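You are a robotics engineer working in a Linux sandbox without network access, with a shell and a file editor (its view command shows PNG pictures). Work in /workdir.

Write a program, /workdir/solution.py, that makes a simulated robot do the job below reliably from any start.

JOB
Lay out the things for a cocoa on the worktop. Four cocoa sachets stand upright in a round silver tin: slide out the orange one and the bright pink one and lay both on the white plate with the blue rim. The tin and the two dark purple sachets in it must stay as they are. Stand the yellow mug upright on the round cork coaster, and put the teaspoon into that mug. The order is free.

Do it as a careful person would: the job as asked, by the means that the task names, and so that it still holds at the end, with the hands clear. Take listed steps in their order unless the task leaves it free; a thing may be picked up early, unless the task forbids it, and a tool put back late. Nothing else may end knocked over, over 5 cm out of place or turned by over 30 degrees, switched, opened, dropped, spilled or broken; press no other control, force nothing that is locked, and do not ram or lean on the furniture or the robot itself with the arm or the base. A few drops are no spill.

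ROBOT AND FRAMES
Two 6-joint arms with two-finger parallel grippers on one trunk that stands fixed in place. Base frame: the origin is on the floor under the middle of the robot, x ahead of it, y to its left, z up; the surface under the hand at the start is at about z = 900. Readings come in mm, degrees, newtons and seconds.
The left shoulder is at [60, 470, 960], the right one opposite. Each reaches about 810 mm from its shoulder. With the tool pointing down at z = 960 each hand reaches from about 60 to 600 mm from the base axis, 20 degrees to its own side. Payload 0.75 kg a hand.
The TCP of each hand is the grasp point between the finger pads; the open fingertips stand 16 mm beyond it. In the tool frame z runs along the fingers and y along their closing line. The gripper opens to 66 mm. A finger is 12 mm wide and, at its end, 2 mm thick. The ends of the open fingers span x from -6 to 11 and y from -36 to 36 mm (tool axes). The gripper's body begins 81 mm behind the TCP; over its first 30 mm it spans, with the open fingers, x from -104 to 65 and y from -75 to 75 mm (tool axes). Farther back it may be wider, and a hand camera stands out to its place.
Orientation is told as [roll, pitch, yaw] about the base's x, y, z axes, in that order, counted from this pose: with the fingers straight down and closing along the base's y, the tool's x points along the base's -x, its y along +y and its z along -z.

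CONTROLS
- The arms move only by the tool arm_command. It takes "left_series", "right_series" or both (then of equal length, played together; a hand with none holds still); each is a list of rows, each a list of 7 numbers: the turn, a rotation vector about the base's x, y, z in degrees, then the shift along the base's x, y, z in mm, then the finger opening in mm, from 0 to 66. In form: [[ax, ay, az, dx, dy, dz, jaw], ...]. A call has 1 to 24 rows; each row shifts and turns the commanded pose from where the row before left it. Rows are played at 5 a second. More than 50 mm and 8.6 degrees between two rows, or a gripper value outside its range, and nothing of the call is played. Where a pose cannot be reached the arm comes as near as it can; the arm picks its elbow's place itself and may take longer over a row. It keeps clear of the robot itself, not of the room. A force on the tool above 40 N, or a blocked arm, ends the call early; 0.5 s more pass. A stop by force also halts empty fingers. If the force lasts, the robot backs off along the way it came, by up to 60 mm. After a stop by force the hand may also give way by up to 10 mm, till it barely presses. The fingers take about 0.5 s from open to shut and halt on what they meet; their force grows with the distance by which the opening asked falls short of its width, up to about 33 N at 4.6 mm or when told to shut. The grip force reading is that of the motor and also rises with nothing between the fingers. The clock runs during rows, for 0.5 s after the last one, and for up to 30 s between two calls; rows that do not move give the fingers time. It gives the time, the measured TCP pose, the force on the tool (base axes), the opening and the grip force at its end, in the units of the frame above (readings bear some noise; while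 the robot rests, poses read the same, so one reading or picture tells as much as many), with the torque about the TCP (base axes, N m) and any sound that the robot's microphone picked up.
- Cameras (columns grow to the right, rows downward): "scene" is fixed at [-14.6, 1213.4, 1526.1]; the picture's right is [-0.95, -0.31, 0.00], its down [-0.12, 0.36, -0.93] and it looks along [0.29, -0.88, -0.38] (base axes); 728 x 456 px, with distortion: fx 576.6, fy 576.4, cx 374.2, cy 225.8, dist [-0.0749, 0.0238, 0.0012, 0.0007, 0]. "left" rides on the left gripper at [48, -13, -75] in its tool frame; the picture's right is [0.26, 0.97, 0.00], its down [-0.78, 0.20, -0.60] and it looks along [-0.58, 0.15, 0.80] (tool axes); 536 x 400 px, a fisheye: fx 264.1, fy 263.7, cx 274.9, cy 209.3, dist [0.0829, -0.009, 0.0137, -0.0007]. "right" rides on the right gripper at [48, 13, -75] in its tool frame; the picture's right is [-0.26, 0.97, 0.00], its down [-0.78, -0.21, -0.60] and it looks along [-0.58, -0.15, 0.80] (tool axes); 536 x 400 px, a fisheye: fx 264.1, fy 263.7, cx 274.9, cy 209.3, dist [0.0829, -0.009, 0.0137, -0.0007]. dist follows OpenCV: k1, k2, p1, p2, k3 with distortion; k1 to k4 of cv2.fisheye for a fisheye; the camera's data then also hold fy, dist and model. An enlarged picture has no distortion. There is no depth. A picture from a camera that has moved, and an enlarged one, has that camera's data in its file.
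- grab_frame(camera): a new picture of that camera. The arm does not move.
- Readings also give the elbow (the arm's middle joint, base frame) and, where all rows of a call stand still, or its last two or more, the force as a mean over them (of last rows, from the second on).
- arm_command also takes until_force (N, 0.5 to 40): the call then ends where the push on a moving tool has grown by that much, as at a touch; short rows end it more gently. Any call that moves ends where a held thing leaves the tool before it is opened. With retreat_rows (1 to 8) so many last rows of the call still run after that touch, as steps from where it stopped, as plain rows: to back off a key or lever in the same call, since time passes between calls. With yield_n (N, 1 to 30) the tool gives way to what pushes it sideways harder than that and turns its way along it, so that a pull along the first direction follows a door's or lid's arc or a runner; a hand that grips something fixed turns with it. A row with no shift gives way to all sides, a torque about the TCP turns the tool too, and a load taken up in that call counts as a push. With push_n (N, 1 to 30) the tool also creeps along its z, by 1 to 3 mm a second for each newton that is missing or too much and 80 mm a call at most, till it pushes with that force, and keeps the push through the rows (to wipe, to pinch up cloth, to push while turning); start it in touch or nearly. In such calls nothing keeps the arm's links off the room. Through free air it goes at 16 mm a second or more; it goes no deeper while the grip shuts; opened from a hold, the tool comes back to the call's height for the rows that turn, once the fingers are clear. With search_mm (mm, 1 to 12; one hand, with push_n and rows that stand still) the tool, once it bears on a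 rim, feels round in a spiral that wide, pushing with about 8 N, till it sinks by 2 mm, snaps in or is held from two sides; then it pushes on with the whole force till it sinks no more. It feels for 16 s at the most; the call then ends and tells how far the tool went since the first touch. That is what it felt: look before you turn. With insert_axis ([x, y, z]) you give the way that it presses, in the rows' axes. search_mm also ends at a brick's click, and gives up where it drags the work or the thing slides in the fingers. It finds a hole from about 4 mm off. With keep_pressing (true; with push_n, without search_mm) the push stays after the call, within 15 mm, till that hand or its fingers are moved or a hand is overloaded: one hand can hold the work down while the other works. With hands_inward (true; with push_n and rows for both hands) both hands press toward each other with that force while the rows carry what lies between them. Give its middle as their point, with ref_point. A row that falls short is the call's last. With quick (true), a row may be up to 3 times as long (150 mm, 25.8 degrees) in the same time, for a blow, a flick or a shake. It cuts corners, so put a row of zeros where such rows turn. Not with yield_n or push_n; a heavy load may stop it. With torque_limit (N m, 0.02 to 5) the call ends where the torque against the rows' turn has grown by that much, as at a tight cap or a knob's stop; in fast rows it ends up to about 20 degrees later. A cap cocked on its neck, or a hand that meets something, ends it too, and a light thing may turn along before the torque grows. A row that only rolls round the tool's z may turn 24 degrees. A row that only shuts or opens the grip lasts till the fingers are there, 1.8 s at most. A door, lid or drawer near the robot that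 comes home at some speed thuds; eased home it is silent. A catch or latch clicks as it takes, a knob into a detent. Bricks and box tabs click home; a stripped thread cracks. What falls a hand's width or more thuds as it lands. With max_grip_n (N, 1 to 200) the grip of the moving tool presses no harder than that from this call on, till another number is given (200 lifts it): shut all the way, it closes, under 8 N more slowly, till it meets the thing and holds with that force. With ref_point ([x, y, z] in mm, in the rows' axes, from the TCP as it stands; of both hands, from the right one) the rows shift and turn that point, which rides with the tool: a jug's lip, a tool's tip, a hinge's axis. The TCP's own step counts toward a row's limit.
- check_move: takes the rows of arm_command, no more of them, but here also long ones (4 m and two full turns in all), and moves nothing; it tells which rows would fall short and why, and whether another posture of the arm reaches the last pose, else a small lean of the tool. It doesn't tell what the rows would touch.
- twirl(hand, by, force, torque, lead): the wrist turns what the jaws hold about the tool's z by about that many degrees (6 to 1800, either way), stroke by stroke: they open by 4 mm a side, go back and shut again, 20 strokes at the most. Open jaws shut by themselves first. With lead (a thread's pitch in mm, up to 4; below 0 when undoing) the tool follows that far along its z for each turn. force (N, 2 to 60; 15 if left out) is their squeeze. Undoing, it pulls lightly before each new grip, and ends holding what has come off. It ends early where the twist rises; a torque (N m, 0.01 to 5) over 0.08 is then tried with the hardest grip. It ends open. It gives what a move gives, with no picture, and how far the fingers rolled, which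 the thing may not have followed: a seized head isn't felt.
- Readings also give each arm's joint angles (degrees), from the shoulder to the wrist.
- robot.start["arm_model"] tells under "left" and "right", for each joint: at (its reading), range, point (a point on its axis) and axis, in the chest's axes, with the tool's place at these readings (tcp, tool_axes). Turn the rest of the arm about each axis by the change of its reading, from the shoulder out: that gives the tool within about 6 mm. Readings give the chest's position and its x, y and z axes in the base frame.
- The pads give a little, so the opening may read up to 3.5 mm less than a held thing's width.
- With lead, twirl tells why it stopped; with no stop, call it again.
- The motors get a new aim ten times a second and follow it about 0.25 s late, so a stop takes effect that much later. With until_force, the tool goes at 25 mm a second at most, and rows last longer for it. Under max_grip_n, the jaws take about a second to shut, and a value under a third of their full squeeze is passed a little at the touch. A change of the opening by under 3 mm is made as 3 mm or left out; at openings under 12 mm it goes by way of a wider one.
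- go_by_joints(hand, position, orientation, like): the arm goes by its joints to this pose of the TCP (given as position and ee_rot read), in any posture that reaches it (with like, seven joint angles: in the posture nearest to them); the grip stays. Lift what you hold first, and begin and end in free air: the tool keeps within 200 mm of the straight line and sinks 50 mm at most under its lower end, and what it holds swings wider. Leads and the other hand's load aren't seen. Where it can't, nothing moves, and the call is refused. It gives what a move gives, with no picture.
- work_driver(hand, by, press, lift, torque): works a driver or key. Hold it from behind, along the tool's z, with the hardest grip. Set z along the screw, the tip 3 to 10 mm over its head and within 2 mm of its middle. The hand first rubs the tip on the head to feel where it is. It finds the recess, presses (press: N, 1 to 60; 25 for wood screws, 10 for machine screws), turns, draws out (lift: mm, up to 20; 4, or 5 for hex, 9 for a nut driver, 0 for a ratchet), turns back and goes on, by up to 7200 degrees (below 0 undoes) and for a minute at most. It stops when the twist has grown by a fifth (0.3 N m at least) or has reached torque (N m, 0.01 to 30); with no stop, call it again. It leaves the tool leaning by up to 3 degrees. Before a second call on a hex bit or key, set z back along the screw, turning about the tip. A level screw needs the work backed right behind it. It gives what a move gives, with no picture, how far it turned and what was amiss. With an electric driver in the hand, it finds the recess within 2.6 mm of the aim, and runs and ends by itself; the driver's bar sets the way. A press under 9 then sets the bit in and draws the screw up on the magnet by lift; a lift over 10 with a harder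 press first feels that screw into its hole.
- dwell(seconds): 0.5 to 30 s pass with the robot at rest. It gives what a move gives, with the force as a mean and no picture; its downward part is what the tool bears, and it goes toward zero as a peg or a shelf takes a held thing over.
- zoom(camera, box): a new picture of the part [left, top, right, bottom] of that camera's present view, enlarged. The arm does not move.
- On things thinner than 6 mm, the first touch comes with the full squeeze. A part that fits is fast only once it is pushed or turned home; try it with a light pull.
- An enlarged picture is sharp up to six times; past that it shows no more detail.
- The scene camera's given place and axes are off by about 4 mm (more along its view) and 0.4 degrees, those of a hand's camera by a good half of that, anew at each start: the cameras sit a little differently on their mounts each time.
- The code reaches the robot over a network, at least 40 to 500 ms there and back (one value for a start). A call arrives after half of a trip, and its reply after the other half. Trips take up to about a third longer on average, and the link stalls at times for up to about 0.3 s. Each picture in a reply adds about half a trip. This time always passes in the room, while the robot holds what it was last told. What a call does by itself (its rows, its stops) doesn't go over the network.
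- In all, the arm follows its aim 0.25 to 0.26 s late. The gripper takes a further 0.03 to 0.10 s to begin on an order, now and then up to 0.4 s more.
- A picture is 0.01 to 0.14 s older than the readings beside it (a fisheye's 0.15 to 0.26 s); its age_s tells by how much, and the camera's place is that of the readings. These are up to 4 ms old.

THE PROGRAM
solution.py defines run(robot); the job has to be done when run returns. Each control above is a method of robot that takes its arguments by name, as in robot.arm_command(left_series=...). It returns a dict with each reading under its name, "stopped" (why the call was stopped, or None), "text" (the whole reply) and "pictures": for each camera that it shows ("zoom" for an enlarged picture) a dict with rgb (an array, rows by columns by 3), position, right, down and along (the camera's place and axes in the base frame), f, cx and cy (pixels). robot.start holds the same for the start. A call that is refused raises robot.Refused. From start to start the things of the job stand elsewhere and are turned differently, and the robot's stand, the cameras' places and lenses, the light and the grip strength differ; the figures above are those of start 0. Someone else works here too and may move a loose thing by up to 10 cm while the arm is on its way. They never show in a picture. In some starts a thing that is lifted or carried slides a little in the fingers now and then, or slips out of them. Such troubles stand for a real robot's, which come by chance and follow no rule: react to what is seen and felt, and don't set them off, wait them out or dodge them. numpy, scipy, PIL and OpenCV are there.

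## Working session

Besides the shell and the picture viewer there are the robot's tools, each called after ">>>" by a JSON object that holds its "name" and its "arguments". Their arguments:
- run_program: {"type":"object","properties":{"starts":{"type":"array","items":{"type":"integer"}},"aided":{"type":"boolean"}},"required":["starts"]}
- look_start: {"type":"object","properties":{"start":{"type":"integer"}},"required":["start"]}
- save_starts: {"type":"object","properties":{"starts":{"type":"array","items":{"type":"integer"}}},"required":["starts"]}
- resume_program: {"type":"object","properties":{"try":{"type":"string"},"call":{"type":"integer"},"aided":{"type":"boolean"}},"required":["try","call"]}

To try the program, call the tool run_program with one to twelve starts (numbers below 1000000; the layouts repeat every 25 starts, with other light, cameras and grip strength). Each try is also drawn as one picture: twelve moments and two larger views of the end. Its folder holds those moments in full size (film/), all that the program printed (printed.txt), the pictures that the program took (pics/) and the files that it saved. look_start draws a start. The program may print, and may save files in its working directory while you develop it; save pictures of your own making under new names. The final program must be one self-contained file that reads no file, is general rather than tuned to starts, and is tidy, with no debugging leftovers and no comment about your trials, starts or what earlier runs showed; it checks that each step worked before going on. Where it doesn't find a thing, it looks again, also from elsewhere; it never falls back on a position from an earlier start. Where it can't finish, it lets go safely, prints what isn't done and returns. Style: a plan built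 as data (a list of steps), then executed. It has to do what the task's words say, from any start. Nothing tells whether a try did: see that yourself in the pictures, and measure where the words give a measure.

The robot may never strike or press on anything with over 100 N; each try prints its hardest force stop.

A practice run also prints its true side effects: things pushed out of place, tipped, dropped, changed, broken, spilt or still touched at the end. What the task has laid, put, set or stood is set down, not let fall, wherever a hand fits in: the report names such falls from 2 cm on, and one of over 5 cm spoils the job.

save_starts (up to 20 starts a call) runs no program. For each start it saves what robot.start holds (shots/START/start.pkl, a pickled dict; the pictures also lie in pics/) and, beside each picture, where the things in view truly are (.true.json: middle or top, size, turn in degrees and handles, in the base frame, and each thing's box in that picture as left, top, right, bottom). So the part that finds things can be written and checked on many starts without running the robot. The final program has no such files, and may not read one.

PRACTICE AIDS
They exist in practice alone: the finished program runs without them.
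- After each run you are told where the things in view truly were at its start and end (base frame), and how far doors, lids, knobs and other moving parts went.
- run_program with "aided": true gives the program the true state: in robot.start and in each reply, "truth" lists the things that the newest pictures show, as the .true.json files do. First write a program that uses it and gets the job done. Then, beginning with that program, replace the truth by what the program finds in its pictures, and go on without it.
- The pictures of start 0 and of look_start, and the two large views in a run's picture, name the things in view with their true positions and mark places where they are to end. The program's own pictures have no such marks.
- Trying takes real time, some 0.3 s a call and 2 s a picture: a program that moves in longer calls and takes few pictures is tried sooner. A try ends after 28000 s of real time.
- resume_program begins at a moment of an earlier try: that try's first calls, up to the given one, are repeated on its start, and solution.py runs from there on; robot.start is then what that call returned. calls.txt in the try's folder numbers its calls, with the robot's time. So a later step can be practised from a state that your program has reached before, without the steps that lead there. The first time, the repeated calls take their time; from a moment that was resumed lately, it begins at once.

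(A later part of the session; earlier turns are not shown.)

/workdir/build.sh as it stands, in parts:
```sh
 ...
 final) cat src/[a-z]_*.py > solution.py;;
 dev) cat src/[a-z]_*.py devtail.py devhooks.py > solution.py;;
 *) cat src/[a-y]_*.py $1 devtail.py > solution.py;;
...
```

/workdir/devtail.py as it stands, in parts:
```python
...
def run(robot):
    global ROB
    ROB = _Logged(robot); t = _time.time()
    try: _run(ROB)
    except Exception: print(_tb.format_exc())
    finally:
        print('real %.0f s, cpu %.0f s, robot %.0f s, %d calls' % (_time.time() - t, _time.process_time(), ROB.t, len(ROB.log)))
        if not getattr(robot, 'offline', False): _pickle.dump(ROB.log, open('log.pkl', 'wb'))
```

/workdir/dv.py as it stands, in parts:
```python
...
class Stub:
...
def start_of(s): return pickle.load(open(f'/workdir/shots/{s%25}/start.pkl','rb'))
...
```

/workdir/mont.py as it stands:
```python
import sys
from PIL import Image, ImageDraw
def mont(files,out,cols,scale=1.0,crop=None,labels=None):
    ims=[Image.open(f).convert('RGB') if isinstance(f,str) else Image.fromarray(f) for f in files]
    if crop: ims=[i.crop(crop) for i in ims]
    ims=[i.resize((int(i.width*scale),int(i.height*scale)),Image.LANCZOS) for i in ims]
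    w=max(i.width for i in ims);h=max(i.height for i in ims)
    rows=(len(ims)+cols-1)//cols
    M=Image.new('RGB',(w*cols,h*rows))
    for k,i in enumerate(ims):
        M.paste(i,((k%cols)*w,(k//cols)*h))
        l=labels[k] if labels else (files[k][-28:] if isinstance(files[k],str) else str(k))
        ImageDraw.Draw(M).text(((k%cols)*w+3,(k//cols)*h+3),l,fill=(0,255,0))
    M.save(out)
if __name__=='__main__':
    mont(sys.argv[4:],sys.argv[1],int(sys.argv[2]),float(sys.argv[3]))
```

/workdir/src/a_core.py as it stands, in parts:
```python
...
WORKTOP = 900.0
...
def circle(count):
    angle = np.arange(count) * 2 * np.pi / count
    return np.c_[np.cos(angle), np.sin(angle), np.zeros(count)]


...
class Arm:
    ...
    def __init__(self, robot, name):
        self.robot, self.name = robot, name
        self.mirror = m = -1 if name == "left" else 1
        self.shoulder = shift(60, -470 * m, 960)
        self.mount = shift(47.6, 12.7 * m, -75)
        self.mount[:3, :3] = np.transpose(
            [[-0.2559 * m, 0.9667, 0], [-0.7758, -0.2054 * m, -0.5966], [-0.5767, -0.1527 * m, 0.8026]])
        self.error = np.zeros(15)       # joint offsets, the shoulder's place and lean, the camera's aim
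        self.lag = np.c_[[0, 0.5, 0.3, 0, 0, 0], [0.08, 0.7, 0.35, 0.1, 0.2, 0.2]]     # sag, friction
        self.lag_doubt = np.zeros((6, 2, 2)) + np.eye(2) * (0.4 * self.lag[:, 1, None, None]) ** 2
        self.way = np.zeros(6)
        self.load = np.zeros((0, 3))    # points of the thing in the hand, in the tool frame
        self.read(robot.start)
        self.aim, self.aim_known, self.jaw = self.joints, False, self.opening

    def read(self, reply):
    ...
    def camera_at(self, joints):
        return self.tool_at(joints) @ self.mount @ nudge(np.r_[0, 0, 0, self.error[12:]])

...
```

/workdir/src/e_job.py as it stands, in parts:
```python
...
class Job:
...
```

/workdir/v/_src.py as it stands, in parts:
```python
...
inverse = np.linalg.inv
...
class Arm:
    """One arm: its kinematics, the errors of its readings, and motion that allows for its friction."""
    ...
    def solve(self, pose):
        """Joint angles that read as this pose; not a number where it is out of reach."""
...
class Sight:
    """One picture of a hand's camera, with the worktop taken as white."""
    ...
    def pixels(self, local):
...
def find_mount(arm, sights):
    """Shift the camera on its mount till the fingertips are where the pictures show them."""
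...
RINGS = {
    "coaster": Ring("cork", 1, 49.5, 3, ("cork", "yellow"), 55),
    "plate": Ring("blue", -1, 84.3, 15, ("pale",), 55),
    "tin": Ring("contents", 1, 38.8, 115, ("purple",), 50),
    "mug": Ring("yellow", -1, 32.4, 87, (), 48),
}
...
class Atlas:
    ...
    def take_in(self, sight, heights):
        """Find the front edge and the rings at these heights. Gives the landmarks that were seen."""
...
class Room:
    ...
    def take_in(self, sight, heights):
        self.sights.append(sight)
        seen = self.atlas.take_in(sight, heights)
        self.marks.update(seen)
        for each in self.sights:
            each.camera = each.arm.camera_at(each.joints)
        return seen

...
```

>>> {"name": "run_program", "arguments": {"starts": [6,9,11,14,13,22], "aided": true}}

```text
start 6: the program ran to its end; ended at 2 s after 2 calls; force stops 0; side effects: none; picture: runs/006_start6/film.png
truly, at the start (base frame, mm): cocoa sachet middle [399.0, 41.0, 971.0], turned -67.0 degrees; side plate middle [342.0, 341.0, 910.0], turned -4.0 degrees; cocoa sachet middle [411.0, 71.0, 974.0], turned -157.0 degrees; mug middle [430.0, -261.0, 944.0], turned -81.0 degrees; cork coaster middle [425.0, -82.0, 902.0], turned -47.0 degrees; teaspoon middle [371.0, 140.0, 904.0], turned 180.0 degrees; mini oven heat dial middle [551.0, 502.0, 1095.0], turned to 0.0 degrees (shut 0.0, open 240.0); mini oven timer middle [551.0, 502.0, 975.0], turned to 0.0 degrees (shut 0.0, open 210.0); sachet tin middle [420.0, 50.0, 957.0], turned 0.0 degrees; air fryer timer middle [561.0, 238.0, 1188.0], turned to 0.0 degrees (shut 0.0, open 210.0); toaster browning dial middle [536.0, -140.0, 938.0], turned to 100.0 degrees (shut 0.0, open 250.0); mini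 oven door middle [562.0, 706.0, 1062.0], turned to 0.0 degrees (shut 0.0, open 86.0); toaster cancel button middle [540.0, -80.0, 938.0], slid to -0.0 (shut 0.0, open 2.0); air fryer heat dial middle [627.0, 295.0, 1198.0], turned to 0.0 degrees (shut 0.0, open 240.0); air fryer basket middle [572.0, 250.0, 990.0], slid to 0.0 (shut 0.0, open 200.0); toaster lever middle [646.0, -110.0, 1026.0], slid to -0.0 (shut 0.0, open 76.0)
truly, at the end (base frame, mm): cocoa sachet middle [399.0, 41.0, 971.0], turned -67.0 degrees; side plate middle [342.0, 341.0, 910.0], turned -4.0 degrees; cocoa sachet middle [411.0, 71.0, 974.0], turned -157.0 degrees; mug middle [430.0, -261.0, 944.0], turned -81.0 degrees; cork coaster middle [425.0, -82.0, 902.0], turned -47.0 degrees; teaspoon middle [371.0, 140.0, 904.0], turned 180.0 degrees; mini oven heat dial middle [551.0, 502.0, 1095.0], turned to 0.0 degrees (shut 0.0, open 240.0); mini oven timer middle [551.0, 502.0, 975.0], turned to 0.0 degrees (shut 0.0, open 210.0); sachet tin middle [420.0, 50.0, 957.0], turned 0.0 degrees; air fryer timer middle [561.0, 238.0, 1188.0], turned to 0.0 degrees (shut 0.0, open 210.0); toaster browning dial middle [536.0, -140.0, 938.0], turned to 100.0 degrees (shut 0.0, open 250.0); mini oven door middle [562.0, 706.0, 1062.0], turned to 0.0 degrees (shut 0.0, open 86.0); toaster cancel button middle [540.0, -80.0, 938.0], slid to -0.0 (shut 0.0, open 2.0); air fryer heat dial middle [627.0, 295.0, 1198.0], turned to 0.0 degrees (shut 0.0, open 240.0); air fryer basket middle [572.0, 250.0, 990.0], slid to 0.0 (shut 0.0, open 200.0); toaster lever middle [646.0, -110.0, 1026.0], slid to -0.0 (shut 0.0, open 76.0)
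truly, parts that move: mini oven heat dial turns from 0 (shut) to 240 (open) degrees: 0 at the start, 0 to 0 on the way, 0 at the end; mini oven timer turns from 0 (shut) to 210 (open) degrees: 0 at the start, 0 to 0 on the way, 0 at the end; air fryer timer turns from 0 (shut) to 210 (open) degrees: 0 at the start, 0 to 0 on the way, 0 at the end; toaster browning dial turns from 0 (shut) to 250 (open) degrees: 100 at the start, 100 to 100 on the way, 100 at the end; mini oven door turns from 0 (shut) to 86 (open) degrees: 0 at the start, 0 to 0 on the way, 0 at the end; toaster cancel button slides from 0 (shut) to 2 (open) mm: -0 at the start, -0 to -0 on the way, -0 at the end; air fryer heat dial turns from 0 (shut) to 240 (open) degrees: 0 at the start, 0 to 0 on the way, 0 at the end; air fryer basket slides from 0 (shut) to 200 (open) mm: 0 at the start, 0 to 0 on the way, 0 at the end
  REFUSED arm_command 66.1 is not a number from 0 to 66
Traceback (most recent call last):
  File "solution.py", line 838, in run
    try: _run(ROB)
         ~~~~^^^^^
  File "solution.py", line 797, in run
    job.survey()
    ~~~~~~~~~~^^
  File "solution.py", line 772, in survey
    self.go_to_station(self.left, SURVEY["left"][0])
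    ~~~~~~~~~~~~~~~~~~^^^^^^^^^^^^^^^^^^^^^^^^^^^^^^
  File "solution.py", line 756, in go_to_station
    self.travel(arm, shift(*station[:3]) @ pointing(*station[3:]))
    ~~~~~~~~~~~^^^^^^^^^^^^^^^^^^^^^^^^^^^^^^^^^^^^^^^^^^^^^^^^^^^
  File "solution.py", line 752, in travel
    if arm.swing(*self.room.route(arm, arm.joints_for(pose)), jaw=jaw, rest=2):
       ~~~~~~~~~^^^^^^^^^^^^^^^^^^^^^^^^^^^^^^^^^^^^^^^^^^^^^^^^^^^^^^^^^^^^^^
  File "solution.py", line 279, in swing
    return self.follow(path[1:], **options)
           ~~~~~~~~~~~^^^^^^^^^^^^^^^^^^^^^
  File "solution.py", line 251, in follow
    reply = self.robot.arm_command(**{f"{self.name}_series": rows[first:first + 24]}, **options)
  File "solution.py", line 826, in call
    try: r = getattr(s._r, name)(**kw)
             ~~~~~~~~~~~~~~~~~~~^^^^^^
Refused: 66.1 is not a number from 0 to 66

real 5 s, cpu 1 s, robot 1 s, 3 calls

start 9: the program ran to its end; ended at 2 s after 2 calls; force stops 0; side effects: none; picture: runs/006_start9/film.png
truly, at the start (base frame, mm): cocoa sachet middle [399.0, 41.0, 971.0], turned -67.0 degrees; side plate middle [346.0, 369.0, 910.0], turned 87.0 degrees; cocoa sachet middle [411.0, 71.0, 974.0], turned -157.0 degrees; mug middle [434.0, -255.0, 944.0], turned -48.0 degrees; cork coaster middle [362.0, -70.0, 902.0], turned -75.0 degrees; teaspoon middle [370.0, 176.0, 904.0], turned -116.0 degrees; second spray bottle trigger middle [490.0, -506.0, 1125.0], turned to -0.0 degrees (shut 0.0, open 20.0); lid middle [548.0, -415.0, 1101.0], turned -160.0 degrees; spray bottle middle [525.0, -515.0, 1035.0], turned -15.0 degrees; cocoa sachet middle [441.0, 59.0, 971.0], turned 113.0 degrees; cocoa sachet middle [429.0, 29.0, 974.0], turned 23.0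 degrees; sachet tin middle [420.0, 50.0, 957.0], turned 0.0 degrees; mouthwash bottle middle [548.0, -415.0, 1006.0], turned -160.0 degrees; air fryer timer middle [561.0, 238.0, 1188.0], turned to 0.0 degrees (shut 0.0, open 210.0); air fryer basket middle [572.0, 250.0, 990.0], slid to 0.0 (shut 0.0, open 200.0); air fryer heat dial middle [627.0, 295.0, 1198.0], turned to 0.0 degrees (shut 0.0, open 240.0)
truly, at the end (base frame, mm): cocoa sachet middle [399.0, 41.0, 971.0], turned -67.0 degrees; side plate middle [346.0, 369.0, 910.0], turned 87.0 degrees; cocoa sachet middle [411.0, 71.0, 974.0], turned -157.0 degrees; mug middle [434.0, -255.0, 944.0], turned -48.0 degrees; cork coaster middle [362.0, -70.0, 902.0], turned -75.0 degrees; teaspoon middle [370.0, 176.0, 904.0], turned -116.0 degrees; second spray bottle trigger middle [490.0, -506.0, 1125.0], turned to -0.0 degrees (shut 0.0, open 20.0); lid middle [548.0, -415.0, 1101.0], turned -160.0 degrees; spray bottle middle [525.0, -515.0, 1035.0], turned -15.0 degrees; cocoa sachet middle [441.0, 59.0, 971.0], turned 113.0 degrees; cocoa sachet middle [429.0, 29.0, 974.0], turned 23.0 degrees; sachet tin middle [420.0, 50.0, 957.0], turned 0.0 degrees; mouthwash bottle middle [548.0, -415.0, 1006.0], turned -160.0 degrees; air fryer timer middle [561.0, 238.0, 1188.0], turned to 0.0 degrees (shut 0.0, open 210.0); air fryer basket middle [572.0, 250.0, 990.0], slid to 0.0 (shut 0.0, open 200.0); air fryer heat dial middle [627.0, 295.0, 1198.0], turned to 0.0 degrees (shut 0.0, open 240.0)
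truly, parts that move: second spray bottle trigger turns from 0 (shut) to 20 (open) degrees: -0 at the start, -0 to -0 on the way, -0 at the end; air fryer timer turns from 0 (shut) to 210 (open) degrees: 0 at the start, 0 to 0 on the way, 0 at the end; air fryer basket slides from 0 (shut) to 200 (open) mm: 0 at the start, 0 to 0 on the way, 0 at the end; air fryer heat dial turns from 0 (shut) to 240 (open) degrees: 0 at the start, 0 to 0 on the way, 0 at the end
  REFUSED arm_command 66.1 is not a number from 0 to 66
Traceback (most recent call last):
  File "solution.py", line 838, in run
    try: _run(ROB)
         ~~~~^^^^^
  File "solution.py", line 797, in run
    job.survey()
    ~~~~~~~~~~^^
  File "solution.py", line 772, in survey
    self.go_to_station(self.left, SURVEY["left"][0])
    ~~~~~~~~~~~~~~~~~~^^^^^^^^^^^^^^^^^^^^^^^^^^^^^^
  File "solution.py", line 756, in go_to_station
    self.travel(arm, shift(*station[:3]) @ pointing(*station[3:]))
    ~~~~~~~~~~~^^^^^^^^^^^^^^^^^^^^^^^^^^^^^^^^^^^^^^^^^^^^^^^^^^^
  File "solution.py", line 752, in travel
    if arm.swing(*self.room.route(arm, arm.joints_for(pose)), jaw=jaw, rest=2):
       ~~~~~~~~~^^^^^^^^^^^^^^^^^^^^^^^^^^^^^^^^^^^^^^^^^^^^^^^^^^^^^^^^^^^^^^
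  File "solution.py", line 279, in swing
    return self.follow(path[1:], **options)
           ~~~~~~~~~~~^^^^^^^^^^^^^^^^^^^^^
  File "solution.py", line 251, in follow
    reply = self.robot.arm_command(**{f"{self.name}_series": rows[first:first + 24]}, **options)
  File "solution.py", line 826, in call
    try: r = getattr(s._r, name)(**kw)
             ~~~~~~~~~~~~~~~~~~~^^^^^^
Refused: 66.1 is not a number from 0 to 66

real 5 s, cpu 1 s, robot 1 s, 3 calls

start 11: the program ran to its end; ended at 48 s after 27 calls; force stops 0; side effects: none; picture: runs/006_start11/film.png
truly, at the start (base frame, mm): cocoa sachet middle [399.0, -9.0, 971.0], turned -67.0 degrees; side plate middle [359.0, 259.0, 910.0], turned 71.0 degrees; cocoa sachet middle [411.0, 21.0, 974.0], turned -157.0 degrees; mug middle [326.0, -288.0, 944.0], turned 2.0 degrees; cork coaster middle [351.0, -140.0, 902.0], turned 0.0 degrees; teaspoon middle [336.0, 52.0, 904.0], turned 74.0 degrees; mini oven heat dial middle [551.0, 452.0, 1095.0], turned to 0.0 degrees (shut 0.0, open 240.0); cocoa sachet middle [429.0, -21.0, 974.0], turned 23.0 degrees; cocoa sachet middle [441.0, 9.0, 971.0], turned 113.0 degrees; sachet tin middle [420.0, 0.0, 957.0], turned 0.0 degrees; mini oven timer middle [551.0, 452.0, 975.0], turned to 0.0 degrees (shut 0.0, open 210.0); toaster browning dial middle [537.0, -190.0, 938.0], turned to 100.0 degrees (shut 0.0, open 250.0); mini oven door middle [561.0, 656.0, 1062.0], turned to 0.0 degrees (shut 0.0, open 86.0); toaster cancel button middle [540.0, -130.0, 938.0], slid to -0.0 (shut 0.0, open 2.0); toaster lever middle [646.0, -160.0, 1026.0], slid to -0.0 (shut 0.0, open 76.0); lid middle [548.0, -465.0, 1101.0], turned -160.0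 degrees
truly, at the end (base frame, mm): cocoa sachet middle [399.0, -9.0, 971.0], turned -67.0 degrees; side plate middle [359.0, 259.0, 910.0], turned 71.0 degrees; cocoa sachet middle [411.0, 21.0, 974.0], turned -157.0 degrees; mug middle [326.0, -288.0, 944.0], turned 2.0 degrees; cork coaster middle [351.0, -140.0, 902.0], turned 0.0 degrees; teaspoon middle [336.0, 52.0, 904.0], turned 74.0 degrees; mini oven heat dial middle [551.0, 452.0, 1095.0], turned to 0.0 degrees (shut 0.0, open 240.0); lid middle [548.0, -465.0, 1101.0], turned -160.0 degrees; toaster browning dial middle [537.0, -190.0, 938.0], turned to 100.0 degrees (shut 0.0, open 250.0); mini oven timer middle [551.0, 452.0, 975.0], turned to 0.0 degrees (shut 0.0, open 210.0); mouthwash bottle middle [548.0, -465.0, 1006.0], turned -160.0 degrees; toaster cancel button middle [540.0, -130.0, 938.0], slid to -0.0 (shut 0.0, open 2.0); cocoa sachet middle [429.0, -21.0, 974.0], turned 23.0 degrees; spray bottle middle [525.0, -565.0, 1035.0], turned -15.0 degrees; sachet tin middle [420.0, 0.0, 957.0], turned 0.0 degrees; mini oven door middle [561.0, 656.0, 1062.0], turned to 0.0 degrees (shut 0.0, open 86.0)
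truly, parts that move: mini oven heat dial turns from 0 (shut) to 240 (open) degrees: 0 at the start, 0 to 0 on the way, 0 at the end; mini oven timer turns from 0 (shut) to 210 (open) degrees: 0 at the start, 0 to 0 on the way, 0 at the end; toaster browning dial turns from 0 (shut) to 250 (open) degrees: 100 at the start, 100 to 100 on the way, 100 at the end; mini oven door turns from 0 (shut) to 86 (open) degrees: 0 at the start, 0 to 0 on the way, 0 at the end; toaster cancel button slides from 0 (shut) to 2 (open) mm: -0 at the start, -0 to -0 on the way, -0 at the end; toaster lever slides from 0 (shut) to 76 (open) mm: -0 at the start, -0 to -0 on the way, -0 at the end; air fryer timer turns from 0 (shut) to 210 (open) degrees: 0 at the start, 0 to 0 on the way, 0 at the end; air fryer basket slides from 0 (shut) to 200 (open) mm: 0 at the start, 0 to 0 on the way, 0 at the end
t 31.6 {'coaster': array([ 348.4, -142.5,  903. ]), 'mug': array([ 308.4, -290.5,  987. ]), 'tin': array([ 417.1,   -3.7, 1015. ]), 'plate': array([356.5, 257. , 915. ])} 5 [260.1  -1.3 900. ]
    [-0.9 -0.  -1.   3.9  2.2  0.6  1.5  2.7 -2.1 -0.1  0.   0.   0.2  0.   0.1] [ 48.8 -12.9 -75.6] [[0.0, 0.58, 0.58, -0.25, 0.05, 0.02], [0.09, 0.69, 0.36, 0.03, 0.2, 0.12]]
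    [-0.6 -1.6  1.1  2.1 -0.8 -2.5 -1.5 -2.7 -6.6  0.1 -0.  -0.   0.1  0.1  0. ] [ 47.3  12.4 -72.2] [[0.12, 0.95, -0.09, -0.37, 0.31, 0.1], [0.08, 0.67, 0.34, 0.1, 0.19, 0.15]]
arrive [ 0.8  0.3 -0.1]
settled [ 0.8  0.3 -0.1]
arrive [-0.1 -0.8 -0.5]
settled [-0.1 -0.8 -0.5]
t 47.4 {'coaster': array([ 349.3, -142.7,  903. ]), 'mug': array([ 309.2, -290.5,  987. ]), 'tin': array([ 418.1,   -4.2, 1015. ]), 'plate': array([357.6, 256. , 915. ])} 5 [261.   -1.2 900. ]
    [-1.1  0.2 -0.7  4.1  1.7  0.4  1.4  1.9  0.4  0.  -0.1  0.   0.2  0.1  0.2] [ 48.8 -12.9 -75.6] [[-0.02, 0.54, 0.32, -0.18, 0.22, -0.02], [0.1, 0.63, 0.42, 0.05, 0.2, 0.11]]
    [-0.8 -1.8  1.5  2.1 -1.1 -2.7 -1.5 -1.9 -5.6  0.  -0.1 -0.   0.1  0.   0. ] [ 47.3  12.4 -72.2] [[0.01, 0.68, 0.14, -0.27, 0.19, 0.16], [0.09, 0.67, 0.34, 0.11, 0.19, 0.15]]
real 153 s, cpu 6 s, robot 47 s, 28 calls

start 14: the program ran to its end; ended at 58 s after 29 calls; force stops 0; side effects: none; picture: runs/006_start14/film.png
truly, at the start (base frame, mm): cocoa sachet middle [399.0, 91.0, 971.0], turned -67.0 degrees; side plate middle [394.0, 352.0, 910.0], turned -170.0 degrees; cocoa sachet middle [411.0, 121.0, 974.0], turned -157.0 degrees; mug middle [352.0, -216.0, 944.0], turned -130.0 degrees; cork coaster middle [314.0, -36.0, 902.0], turned -46.0 degrees; teaspoon middle [422.0, 195.0, 904.0], turned 7.0 degrees; cocoa sachet middle [429.0, 79.0, 974.0], turned 23.0 degrees; cocoa sachet middle [441.0, 109.0, 971.0], turned 113.0 degrees; sachet tin middle [420.0, 100.0, 957.0], turned 0.0 degrees; air fryer timer middle [561.0, 288.0, 1188.0], turned to 0.0 degrees (shut 0.0, open 210.0); toaster browning dial middle [536.0, -90.0, 938.0], turned to 100.0 degrees (shut 0.0, open 250.0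); toaster cancel button middle [540.0, -30.0, 938.0], slid to -0.0 (shut 0.0, open 2.0); lid middle [548.0, -365.0, 1101.0], turned -160.0 degrees; air fryer basket middle [572.0, 300.0, 990.0], slid to 0.0 (shut 0.0, open 200.0); toaster lever middle [646.0, -60.0, 1026.0], slid to -0.0 (shut 0.0, open 76.0); second spray bottle trigger middle [489.0, -456.0, 1125.0], turned to -0.0 degrees (shut 0.0, open 20.0)
truly, at the end (base frame, mm): cocoa sachet middle [399.0, 91.0, 971.0], turned -67.0 degrees; side plate middle [394.0, 352.0, 910.0], turned -170.0 degrees; cocoa sachet middle [411.0, 121.0, 974.0], turned -157.0 degrees; mug middle [352.0, -216.0, 944.0], turned -130.0 degrees; cork coaster middle [314.0, -36.0, 902.0], turned -46.0 degrees; teaspoon middle [422.0, 195.0, 904.0], turned 7.0 degrees; lid middle [548.0, -365.0, 1101.0], turned -160.0 degrees; mouthwash bottle middle [548.0, -365.0, 1006.0], turned -160.0 degrees; toaster browning dial middle [536.0, -90.0, 938.0], turned to 100.0 degrees (shut 0.0, open 250.0); second spray bottle trigger middle [489.0, -456.0, 1125.0], turned to -0.0 degrees (shut 0.0, open 20.0); mini oven heat dial middle [551.0, 552.0, 1095.0], turned to 0.0 degrees (shut 0.0, open 240.0); air fryer timer middle [561.0, 288.0, 1188.0], turned to 0.0 degrees (shut 0.0, open 210.0); spray bottle middle [525.0, -465.0, 1035.0], turned -15.0 degrees; cocoa sachet middle [429.0, 79.0, 974.0], turned 23.0 degrees; toaster lever middle [646.0, -60.0, 1026.0], slid to -0.0 (shut 0.0, open 76.0); mini oven timer middle [551.0, 552.0, 975.0], turned to 0.0 degrees (shut 0.0, open 210.0)
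truly, parts that move: air fryer timer turns from 0 (shut) to 210 (open) degrees: 0 at the start, 0 to 0 on the way, 0 at the end; toaster browning dial turns from 0 (shut) to 250 (open) degrees: 100 at the start, 100 to 100 on the way, 100 at the end; toaster cancel button slides from 0 (shut) to 2 (open) mm: -0 at the start, -0 to -0 on the way, -0 at the end; air fryer basket slides from 0 (shut) to 200 (open) mm: 0 at the start, 0 to 0 on the way, 0 at the end; toaster lever slides from 0 (shut) to 76 (open) mm: -0 at the start, -0 to -0 on the way, -0 at the end; second spray bottle trigger turns from 0 (shut) to 20 (open) degrees: -0 at the start, -0 to -0 on the way, -0 at the end; air fryer heat dial turns from 0 (shut) to 240 (open) degrees: 0 at the start, 0 to 0 on the way, 0 at the end; mini oven heat dial turns from 0 (shut) to 240 (open) degrees: 0 at the start, 0 to 0 on the way, 0 at the end
t 35.9 {'tin': array([ 428.4,   96.9, 1015. ]), 'coaster': array([322.1, -38. , 903. ]), 'mug': array([ 371.2, -203.9,  987. ]), 'plate': array([400.6, 352.2, 915. ])} 5 [270.2  -0.9 900. ]
    [-1.   1.6 -2.1  1.8  1.1  0.1  1.8  0.  -3.  -0.3 -0.4  0.  -0.4  0.2  0.2] [ 49.3 -10.3 -74.2] [[0.22, 0.63, 0.79, -0.01, -0.12, 0.21], [0.07, 0.56, 0.41, 0.11, 0.13, 0.17]]
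    [ 1.1  0.  -0.2 -3.3 -2.9  2.2 -1.9 -0.1 -2.6 -0.1  0.1  0.  -0.2  0.1  0. ] [ 42.7  10.2 -70.8] [[-0.28, 1.03, -0.16, -0.13, 0.43, -0.43], [0.08, 0.77, 0.3, 0.1, 0.15, 0.3]]
arrive [ 0.8 -0.9 -3.1]
settled [0.8 0.1 0.4]
arrive [-0.2  1.5  4.6]
settled [0.3 0.3 0.7]
t 56.7 {'tin': array([ 425.1,   98.3, 1015. ]), 'coaster': array([319.6, -37.3, 903. ]), 'mug': array([ 369. , -202.5,  987. ]), 'plate': array([397.9, 351.6, 915. ])} 5 [266.9  -2.4 900. ]
    [-0.7  0.6 -0.5  1.6  0.8  0.3  3.4 -0.5 -1.  -0.5 -0.4  0.   0.  -0.   0.3] [ 49.3 -10.3 -74.2] [[0.06, 0.12, 0.29, -0.1, 0.01, 0.07], [0.08, 0.8, 0.34, 0.03, 0.1, 0.06]]
    [ 1.3  0.2 -0.4 -3.4 -2.6  2.2 -3.5  0.5 -2.5 -0.1  0.1  0.1 -0.1  0.1  0.1] [ 42.7  10.2 -70.8] [[-0.55, 0.92, 0.13, 0.27, 0.17, -0.59], [0.1, 0.81, 0.37, 0.14, 0.15, 0.3]]
real 170 s, cpu 6 s, robot 57 s, 30 calls

start 13: the program ran to its end; ended at 58 s after 29 calls; force stops 0; side effects: none; picture: runs/006_start13/film.png
truly, at the start (base frame, mm): cocoa sachet middle [399.0, -9.0, 971.0], turned -67.0 degrees; side plate middle [364.0, 283.0, 910.0], turned 23.0 degrees; cocoa sachet middle [411.0, 21.0, 974.0], turned -157.0 degrees; mug middle [451.0, -292.0, 944.0], turned 125.0 degrees; cork coaster middle [453.0, -127.0, 902.0], turned -156.0 degrees; teaspoon middle [281.0, 10.0, 904.0], turned -84.0 degrees; mini oven heat dial middle [551.0, 452.0, 1095.0], turned to 0.0 degrees (shut 0.0, open 240.0); cocoa sachet middle [429.0, -21.0, 974.0], turned 23.0 degrees; mini oven timer middle [551.0, 452.0, 975.0], turned to 0.0 degrees (shut 0.0, open 210.0); cocoa sachet middle [441.0, 9.0, 971.0], turned 113.0 degrees; sachet tin middle [420.0, 0.0, 957.0], turned 0.0 degrees; toaster browning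 dial middle [537.0, -190.0, 938.0], turned to 100.0 degrees (shut 0.0, open 250.0); mini oven door middle [561.0, 656.0, 1062.0], turned to 0.0 degrees (shut 0.0, open 86.0); toaster cancel button middle [540.0, -130.0, 938.0], slid to -0.0 (shut 0.0, open 2.0); toaster lever middle [646.0, -160.0, 1026.0], slid to -0.0 (shut 0.0, open 76.0); air fryer timer middle [561.0, 188.0, 1188.0], turned to 0.0 degrees (shut 0.0, open 210.0)
truly, at the end (base frame, mm): cocoa sachet middle [399.0, -9.0, 971.0], turned -67.0 degrees; side plate middle [364.0, 283.0, 910.0], turned 23.0 degrees; cocoa sachet middle [411.0, 21.0, 974.0], turned -157.0 degrees; mug middle [451.0, -292.0, 944.0], turned 125.0 degrees; cork coaster middle [453.0, -127.0, 902.0], turned -156.0 degrees; teaspoon middle [281.0, 10.0, 904.0], turned -84.0 degrees; mini oven heat dial middle [551.0, 452.0, 1095.0], turned to 0.0 degrees (shut 0.0, open 240.0); toaster browning dial middle [537.0, -190.0, 938.0], turned to 100.0 degrees (shut 0.0, open 250.0); second spray bottle trigger middle [490.0, -556.0, 1125.0], turned to -0.0 degrees (shut 0.0, open 20.0); mouthwash bottle middle [548.0, -465.0, 1006.0], turned -160.0 degrees; toaster cancel button middle [540.0, -130.0, 938.0], slid to -0.0 (shut 0.0, open 2.0); mini oven timer middle [551.0, 452.0, 975.0], turned to 0.0 degrees (shut 0.0, open 210.0); toaster lever middle [646.0, -160.0, 1026.0], slid to -0.0 (shut 0.0, open 76.0); cocoa sachet middle [429.0, -21.0, 974.0], turned 23.0 degrees; spray bottle middle [525.0, -565.0, 1035.0], turned -15.0 degrees; cocoa sachet middle [441.0, 9.0, 971.0], turned 113.0 degrees
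truly, parts that move: mini oven heat dial turns from 0 (shut) to 240 (open) degrees: 0 at the start, 0 to 0 on the way, 0 at the end; mini oven timer turns from 0 (shut) to 210 (open) degrees: 0 at the start, 0 to 0 on the way, 0 at the end; toaster browning dial turns from 0 (shut) to 250 (open) degrees: 100 at the start, 100 to 100 on the way, 100 at the end; mini oven door turns from 0 (shut) to 86 (open) degrees: 0 at the start, 0 to 0 on the way, 0 at the end; toaster cancel button slides from 0 (shut) to 2 (open) mm: -0 at the start, -0 to -0 on the way, -0 at the end; toaster lever slides from 0 (shut) to 76 (open) mm: -0 at the start, -0 to -0 on the way, -0 at the end; air fryer timer turns from 0 (shut) to 210 (open) degrees: 0 at the start, 0 to 0 on the way, 0 at the end; air fryer basket slides from 0 (shut) to 200 (open) mm: 0 at the start, 0 to 0 on the way, 0 at the end
t 35.1 {'plate': array([361.4, 281.2, 915. ]), 'coaster': array([ 448.6, -129.8,  903. ]), 'tin': array([ 416.5,   -3.4, 1015. ])} 4 [258.9   0.3 900. ]
    [-0.   0.4 -1.2  1.   1.8 -0.7 -0.   0.  -0.9 -0.   0.   0.   0.  -0.1 -0. ] [ 49.9 -13.9 -78.3] [[0.06, 0.61, 0.55, -0.33, 0.14, 0.31], [0.08, 0.74, 0.41, 0.02, 0.17, 0.03]]
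    [ 0.6 -0.4  0.9 -2.   0.3 -0.6  0.  -0.   1.5 -0.   0.1  0.  -0.   0.1  0.1] [ 49.2  11.7 -73. ] [[0.35, 0.8, 0.18, -0.51, 0.38, 0.21], [0.08, 0.74, 0.23, 0.1, 0.23, 0.22]]
arrive [ 0.9 -0.7 -0.6]
settled [-0.3 -0.8 -1.3]
arrive [-0.3  1.5  0. ]
settled [ 0.7 -0.   0.7]
Traceback (most recent call last):
  File "solution.py", line 838, in run
    try: _run(ROB)
         ~~~~^^^^^
  File "solution.py", line 809, in run
    job.view_from_above(R, room.at('mug'), distances=(160, 200)); job.look(R)
                           ~~~~~~~^^^^^^^
  File "solution.py", line 613, in at
    raise Trouble(f"the {kind} was not found")
<run_path>.Trouble: the mug was not found

real 182 s, cpu 5 s, robot 57 s, 30 calls

start 22: the program ran to its end; ended at 47 s after 30 calls; force stops 0; side effects: none; picture: runs/006_start22/film.png
truly, at the start (base frame, mm): cocoa sachet middle [399.0, 41.0, 971.0], turned -67.0 degrees; side plate middle [378.0, 305.0, 910.0], turned 62.0 degrees; cocoa sachet middle [411.0, 71.0, 974.0], turned -157.0 degrees; mug middle [411.0, -201.0, 944.0], turned -91.0 degrees; cork coaster middle [380.0, -80.0, 902.0], turned 180.0 degrees; teaspoon middle [341.0, 81.0, 904.0], turned -92.0 degrees; cocoa sachet middle [429.0, 29.0, 974.0], turned 23.0 degrees; cocoa sachet middle [441.0, 59.0, 971.0], turned 113.0 degrees; sachet tin middle [420.0, 50.0, 957.0], turned 0.0 degrees; air fryer timer middle [561.0, 238.0, 1188.0], turned to 0.0 degrees (shut 0.0, open 210.0); toaster browning dial middle [536.0, -140.0, 938.0], turned to 100.0 degrees (shut 0.0, open 250.0); toaster cancel button middle [540.0, -80.0, 938.0], slid to -0.0 (shut 0.0, open 2.0); air fryer basket middle [572.0, 250.0, 990.0], slid to 0.0 (shut 0.0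, open 200.0); air fryer heat dial middle [627.0, 295.0, 1198.0], turned to 0.0 degrees (shut 0.0, open 240.0); lid middle [548.0, -415.0, 1101.0], turned -160.0 degrees; toaster lever middle [646.0, -110.0, 1026.0], slid to -0.0 (shut 0.0, open 76.0)
truly, at the end (base frame, mm): side plate middle [378.0, 305.0, 910.0], turned 62.0 degrees; mug middle [411.0, -201.0, 944.0], turned -91.0 degrees; cork coaster middle [380.0, -80.0, 902.0], turned 180.0 degrees; teaspoon middle [341.0, 81.0, 904.0], turned -92.0 degrees; toaster browning dial middle [536.0, -140.0, 938.0], turned to 100.0 degrees (shut 0.0, open 250.0); toaster cancel button middle [540.0, -80.0, 938.0], slid to -0.0 (shut 0.0, open 2.0); lid middle [548.0, -415.0, 1101.0], turned -160.0 degrees; mouthwash bottle middle [548.0, -415.0, 1006.0], turned -160.0 degrees; mini oven heat dial middle [551.0, 502.0, 1095.0], turned to 0.0 degrees (shut 0.0, open 240.0); sachet tin middle [420.0, 50.0, 957.0], turned 0.0 degrees; toaster middle [677.0, -110.0, 995.0], turned -90.0 degrees; mini oven timer middle [551.0, 502.0, 975.0], turned to 0.0 degrees (shut 0.0, open 210.0); second spray bottle trigger middle [489.0, -506.0, 1125.0], turned to -0.0 degrees (shut 0.0, open 20.0); air fryer timer middle [561.0, 238.0, 1188.0], turned to 0.0 degrees (shut 0.0, open 210.0); spray bottle middle [525.0, -515.0, 1035.0], turned -15.0 degrees; air fryer heat dial middle [627.0, 295.0, 1198.0], turned to 0.0 degrees (shut 0.0, open 240.0)
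truly, parts that move: air fryer timer turns from 0 (shut) to 210 (open) degrees: 0 at the start, 0 to 0 on the way, 0 at the end; toaster browning dial turns from 0 (shut) to 250 (open) degrees: 100 at the start, 100 to 100 on the way, 100 at the end; toaster cancel button slides from 0 (shut) to 2 (open) mm: -0 at the start, -0 to -0 on the way, -0 at the end; air fryer basket slides from 0 (shut) to 200 (open) mm: 0 at the start, 0 to 0 on the way, 0 at the end; air fryer heat dial turns from 0 (shut) to 240 (open) degrees: 0 at the start, 0 to 0 on the way, 0 at the end; toaster lever slides from 0 (shut) to 76 (open) mm: -0 at the start, -0 to -0 on the way, -0 at the end; mini oven heat dial turns from 0 (shut) to 240 (open) degrees: 0 at the start, 0 to 0 on the way, 0 at the end; mini oven timer turns from 0 (shut) to 210 (open) degrees: 0 at the start, 0 to 0 on the way, 0 at the end
t 29.8 {'coaster': array([375.9, -76.8, 903. ]), 'mug': array([ 407.7, -180.5,  987. ]), 'tin': array([ 416.2,   52.5, 1015. ]), 'plate': array([373.8, 308. , 915. ])} 5 [258.   -0.3 900. ]
    [ 1.9  0.4 -0.8 -5.4  1.4  3.3 -0.7  0.6 -2.   0.2 -0.  -0.1 -0.   0.1  0. ] [ 46.9 -11.9 -76.1] [[0.12, 0.76, 0.6, -0.25, -0.09, 0.39], [0.08, 0.66, 0.36, 0.14, 0.19, 0.26]]
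    [-0.6  0.1  0.2  2.6  1.2  0.3  0.7 -0.6 -0.7  0.2  0.  -0.  -0.1  0.1  0. ] [ 49.2  12.4 -76.1] [[-0.01, 0.85, 0.33, 0.1, 0.1, -0.26], [0.08, 0.77, 0.41, 0.1, 0.2, 0.07]]
arrive [ 2.4  0.7 -2.2]
settled [-0.4 -1.  -0.2]
arrive [-0.4  0.2  2.2]
settled [-0.5 -0.5 -0.3]
t 46.9 {'coaster': array([376. , -77.1, 903. ]), 'mug': array([ 407.8, -180.7,  987. ]), 'tin': array([ 415.8,   52.7, 1015. ]), 'plate': array([373.8, 308.6, 915. ])} 5 [258.1  -0.2 900. ]
    [ 1.8  0.  -0.1 -5.3  0.8  3.3 -0.8  1.  -0.4  0.4 -0.2 -0.1  0.   0.1  0.1] [ 46.9 -11.9 -76.1] [[-0.12, 0.19, 0.13, 0.05, 0.37, -0.03], [0.1, 0.89, 0.37, 0.06, 0.18, 0.19]]
    [-0.5  0.2  0.1  2.5  1.2  0.3  0.8 -1.  -1.   0.2 -0.1 -0.  -0.1  0.1  0. ] [ 49.2  12.4 -76.1] [[0.04, 1.04, 0.53, -0.2, -0.22, -0.02], [0.08, 0.74, 0.48, 0.09, 0.2, 0.07]]
real 153 s, cpu 6 s, robot 47 s, 31 calls
```

```bash
ls /workdir/runs
```

```text
003_start2
004_start3
005_start4
006_start11
006_start13
006_start14
006_start22
006_start6
006_start9
```

```bash
cd /workdir && sed -i 's/self.aim, self.aim_known, self.jaw = self.joints, False, self.opening/self.aim, self.aim_known, self.jaw = self.joints, False, OPEN/' src/a_core.py && cat >> dv.py <<'E'
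def load(run,upto=None,mugz=None):
    "rebuild the job's state from a log; returns job and [(call, sight, truth)]"
    log=pickle.load(open(f'/workdir/runs/{run}/log.pkl','rb'));r=Stub(log[0][2]);job=Job(r);out=[]
    H={k:WORKTOP+g.height for k,g in RINGS.items()}
    for n,a in job.arms.items():
        S=Sight(a,r.start['pictures'][n]);find_mount(a,[S]);S.camera=a.camera_at(S.joints);S.seen=job.room.take_in(S,H)
    for i,(name,kw,rep) in enumerate(log[1:upto],1):
        if 'refused' in rep: continue
        if name=='grab_frame':
            if kw['camera']=='scene': continue
            a=job.arms[kw['camera']];S=Sight(a,rep['pictures'][a.name]);S.seen=job.room.take_in(S,H);out.append((i,S,rep.get('truth')))
            mine=[s for s in job.room.sights if s.arm is a]
            if len(mine)==4: find_mount(a,mine)
        elif 'left_position' in rep:
            for a in job.arms.values(): a.read(rep)
    return job,out
E
cat > t16.py <<'E'
from dv import *
ims=[];lab=[]
for run in ('006_start13','006_start14'):
    job,out=load(run)
    for i,S,tr in out:
        im=None;im=S.lens['rgb'].copy()
        for t in job.room.atlas.tracings:
            if t.sight is S:
                for u in S.pixels(t.rays): cv2.circle(im,(int(u[0]),int(u[1])),2,(0,255,0) if t.landmark.kind!='front' else (255,0,0),-1)
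        ims.append(im);lab.append('%s #%d %s'%(run[4:],i,S.arm.name))
mont(ims[:10]+ims[-5:],'v/a.png',5,0.66,labels=lab[:10]+lab[-5:])
E
python3 t16.py
```

```text
Traceback (most recent call last):
  File "/workdir/t16.py", line 4, in <module>
    job,out=load(run)
            ~~~~^^^^^
  File "/workdir/dv.py", line 30, in load
    log=pickle.load(open(f'/workdir/runs/{run}/log.pkl','rb'));r=Stub(log[0][2]);job=Job(r);out=[]
                    ~~~~^^^^^^^^^^^^^^^^^^^^^^^^^^^^^^^^^^^^^
FileNotFoundError: [Errno 2] No such file or directory: '/workdir/runs/006_start13/log.pkl'
```

View /workdir/v/a.png

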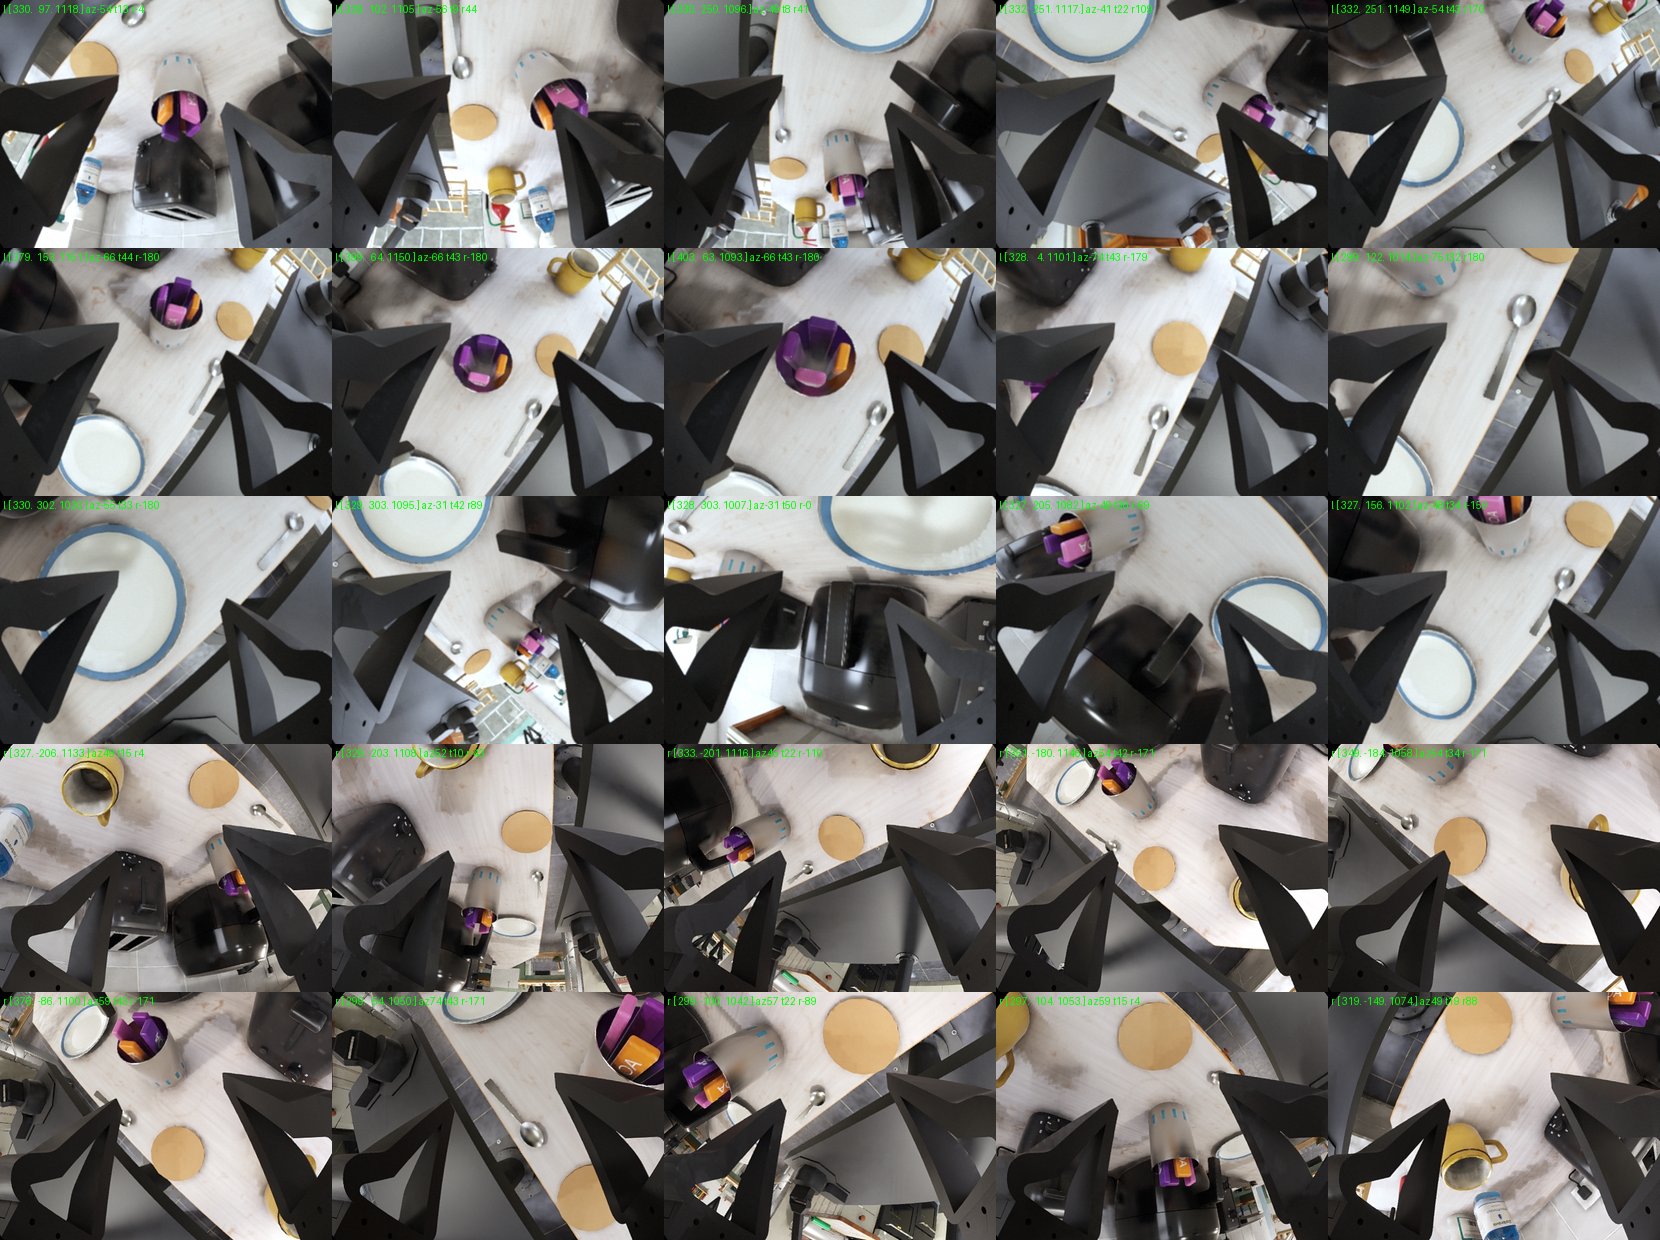

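```bash
cd /workdir && ls -la runs/006_start13 runs/006_start6 runs/004_start3 | cut -c24- ; ls runs/006_start13/pics | tr '\n' ' '; head -c 600 runs/006_start13/calls.txt; cat runs/006_start13/pics/004_*.json 2>/dev/null | head -c 600
```

```text
nt     4096 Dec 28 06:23 .
nt     4096 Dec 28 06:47 ..
nt     1697 Jan  1  1970 calls.txt
nt     4096 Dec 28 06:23 film
nt  1510010 Jan  1  1970 film.png
nt 19670082 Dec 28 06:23 log.pkl
nt     4096 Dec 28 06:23 pics
nt     8488 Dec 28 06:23 printed.txt
nt     5436 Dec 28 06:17 solution.py



nt    4096 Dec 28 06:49 .
nt    4096 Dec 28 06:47 ..
nt     616 Jan  1  1970 calls.txt
nt    4096 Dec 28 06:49 film
nt 1519505 Jan  1  1970 film.png
nt    4096 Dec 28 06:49 pics
nt    1048 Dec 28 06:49 printed.txt
nt   42461 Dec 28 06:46 solution.py



nt   4096 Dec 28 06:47 .
nt   4096 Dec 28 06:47 ..
nt     21 Jan  1  1970 calls.txt
nt   4096 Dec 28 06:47 film
nt 997216 Jan  1  1970 film.png
nt   4096 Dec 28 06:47 pics
nt   1434 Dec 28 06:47 printed.txt
nt  42461 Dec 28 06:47 solution.py
000_left.json 000_left.png 000_right.json 000_right.png 000_scene.json 000_scene.png 006_right.json 006_right.png 010_right.json 010_right.png 012_right.json 012_right.png 015_left.json 015_left.png 019_left.json 019_left.png 022_left.json 022_left.png 028_left.json 028_left.png 032_left.json 032_left.png 034_left.json 034_left.png 038_left.json 038_left.png 1 1.5 s go_by_joints
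2 4.8 s arm_command
3 5.9 s go_by_joints
4 8.7 s arm_command
5 9.2 s grab_frame
6 15.3 s arm_command
7 16.5 s arm_command
8 16.9 s grab_frame
9 20.0 s arm_command
10 20.4 s grab_frame
11 22.5 s arm_command
12 22.9 s grab_frame
13 29.2 s arm_command
14 31.3 s arm_command
15 31.8 s grab_frame
16 35.1 s arm_command
17 35.5 s grab_frame
18 38.4 s arm_command
19 39.8 s arm_command
20 41.1 s arm_command
21 42.5 s arm_command
22 43.1 s grab_frame
23 45.3 s arm_command
24 46.7 s arm_command
25 47.1 s grab_frame
26 51.5 s arm_command
27 52.0 s grab_frame
28 57.1 s arm_command
29 57
```

```bash
cd /workdir && python3 - <<'E'
s=open('devtail.py').read()
s=s.replace("if not getattr(robot, 'offline', False):","if getattr(robot, 'offline', False) is not True:")
open('devtail.py','w').write(s)
E
cat >> dv.py <<'E'
def load_pics(run):
    from PIL import Image
    s=int(run.split('start')[1]);r=Stub(start_of(s));job=Job(r);out=[];H={k:WORKTOP+g.height for k,g in RINGS.items()}
    for f in sorted(glob.glob(f'/workdir/runs/{run}/pics/*_left.json')+glob.glob(f'/workdir/runs/{run}/pics/*_right.json')):
        P=json.load(open(f));P['rgb']=np.array(Image.open(f[:-4]+'png').convert('RGB'));h='left' if 'left.' in f else 'right';a=job.arms[h]
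        C=np.eye(4);C[:3,:3]=Rotation.from_matrix(np.transpose([P['right'],P['down'],P['along']])).as_matrix();C[:3,3]=P['position']
        a.joints=a.solve(C@inverse(Arm(r,h).mount));S=Sight(a,P);mine=[x for x in job.room.sights if x.arm is a]+[S]
        if len(mine) in (1,4): find_mount(a,mine);S.camera=a.camera_at(S.joints)
        S.seen=job.room.take_in(S,H)
        if len(mine)>1: out.append((int(os.path.basename(f)[:3]),S,None))
    return job,out
E
sed -i 's/load(run)/load_pics(run)/' t16.py && python3 t16.py && echo ok
```

```text
ok
```

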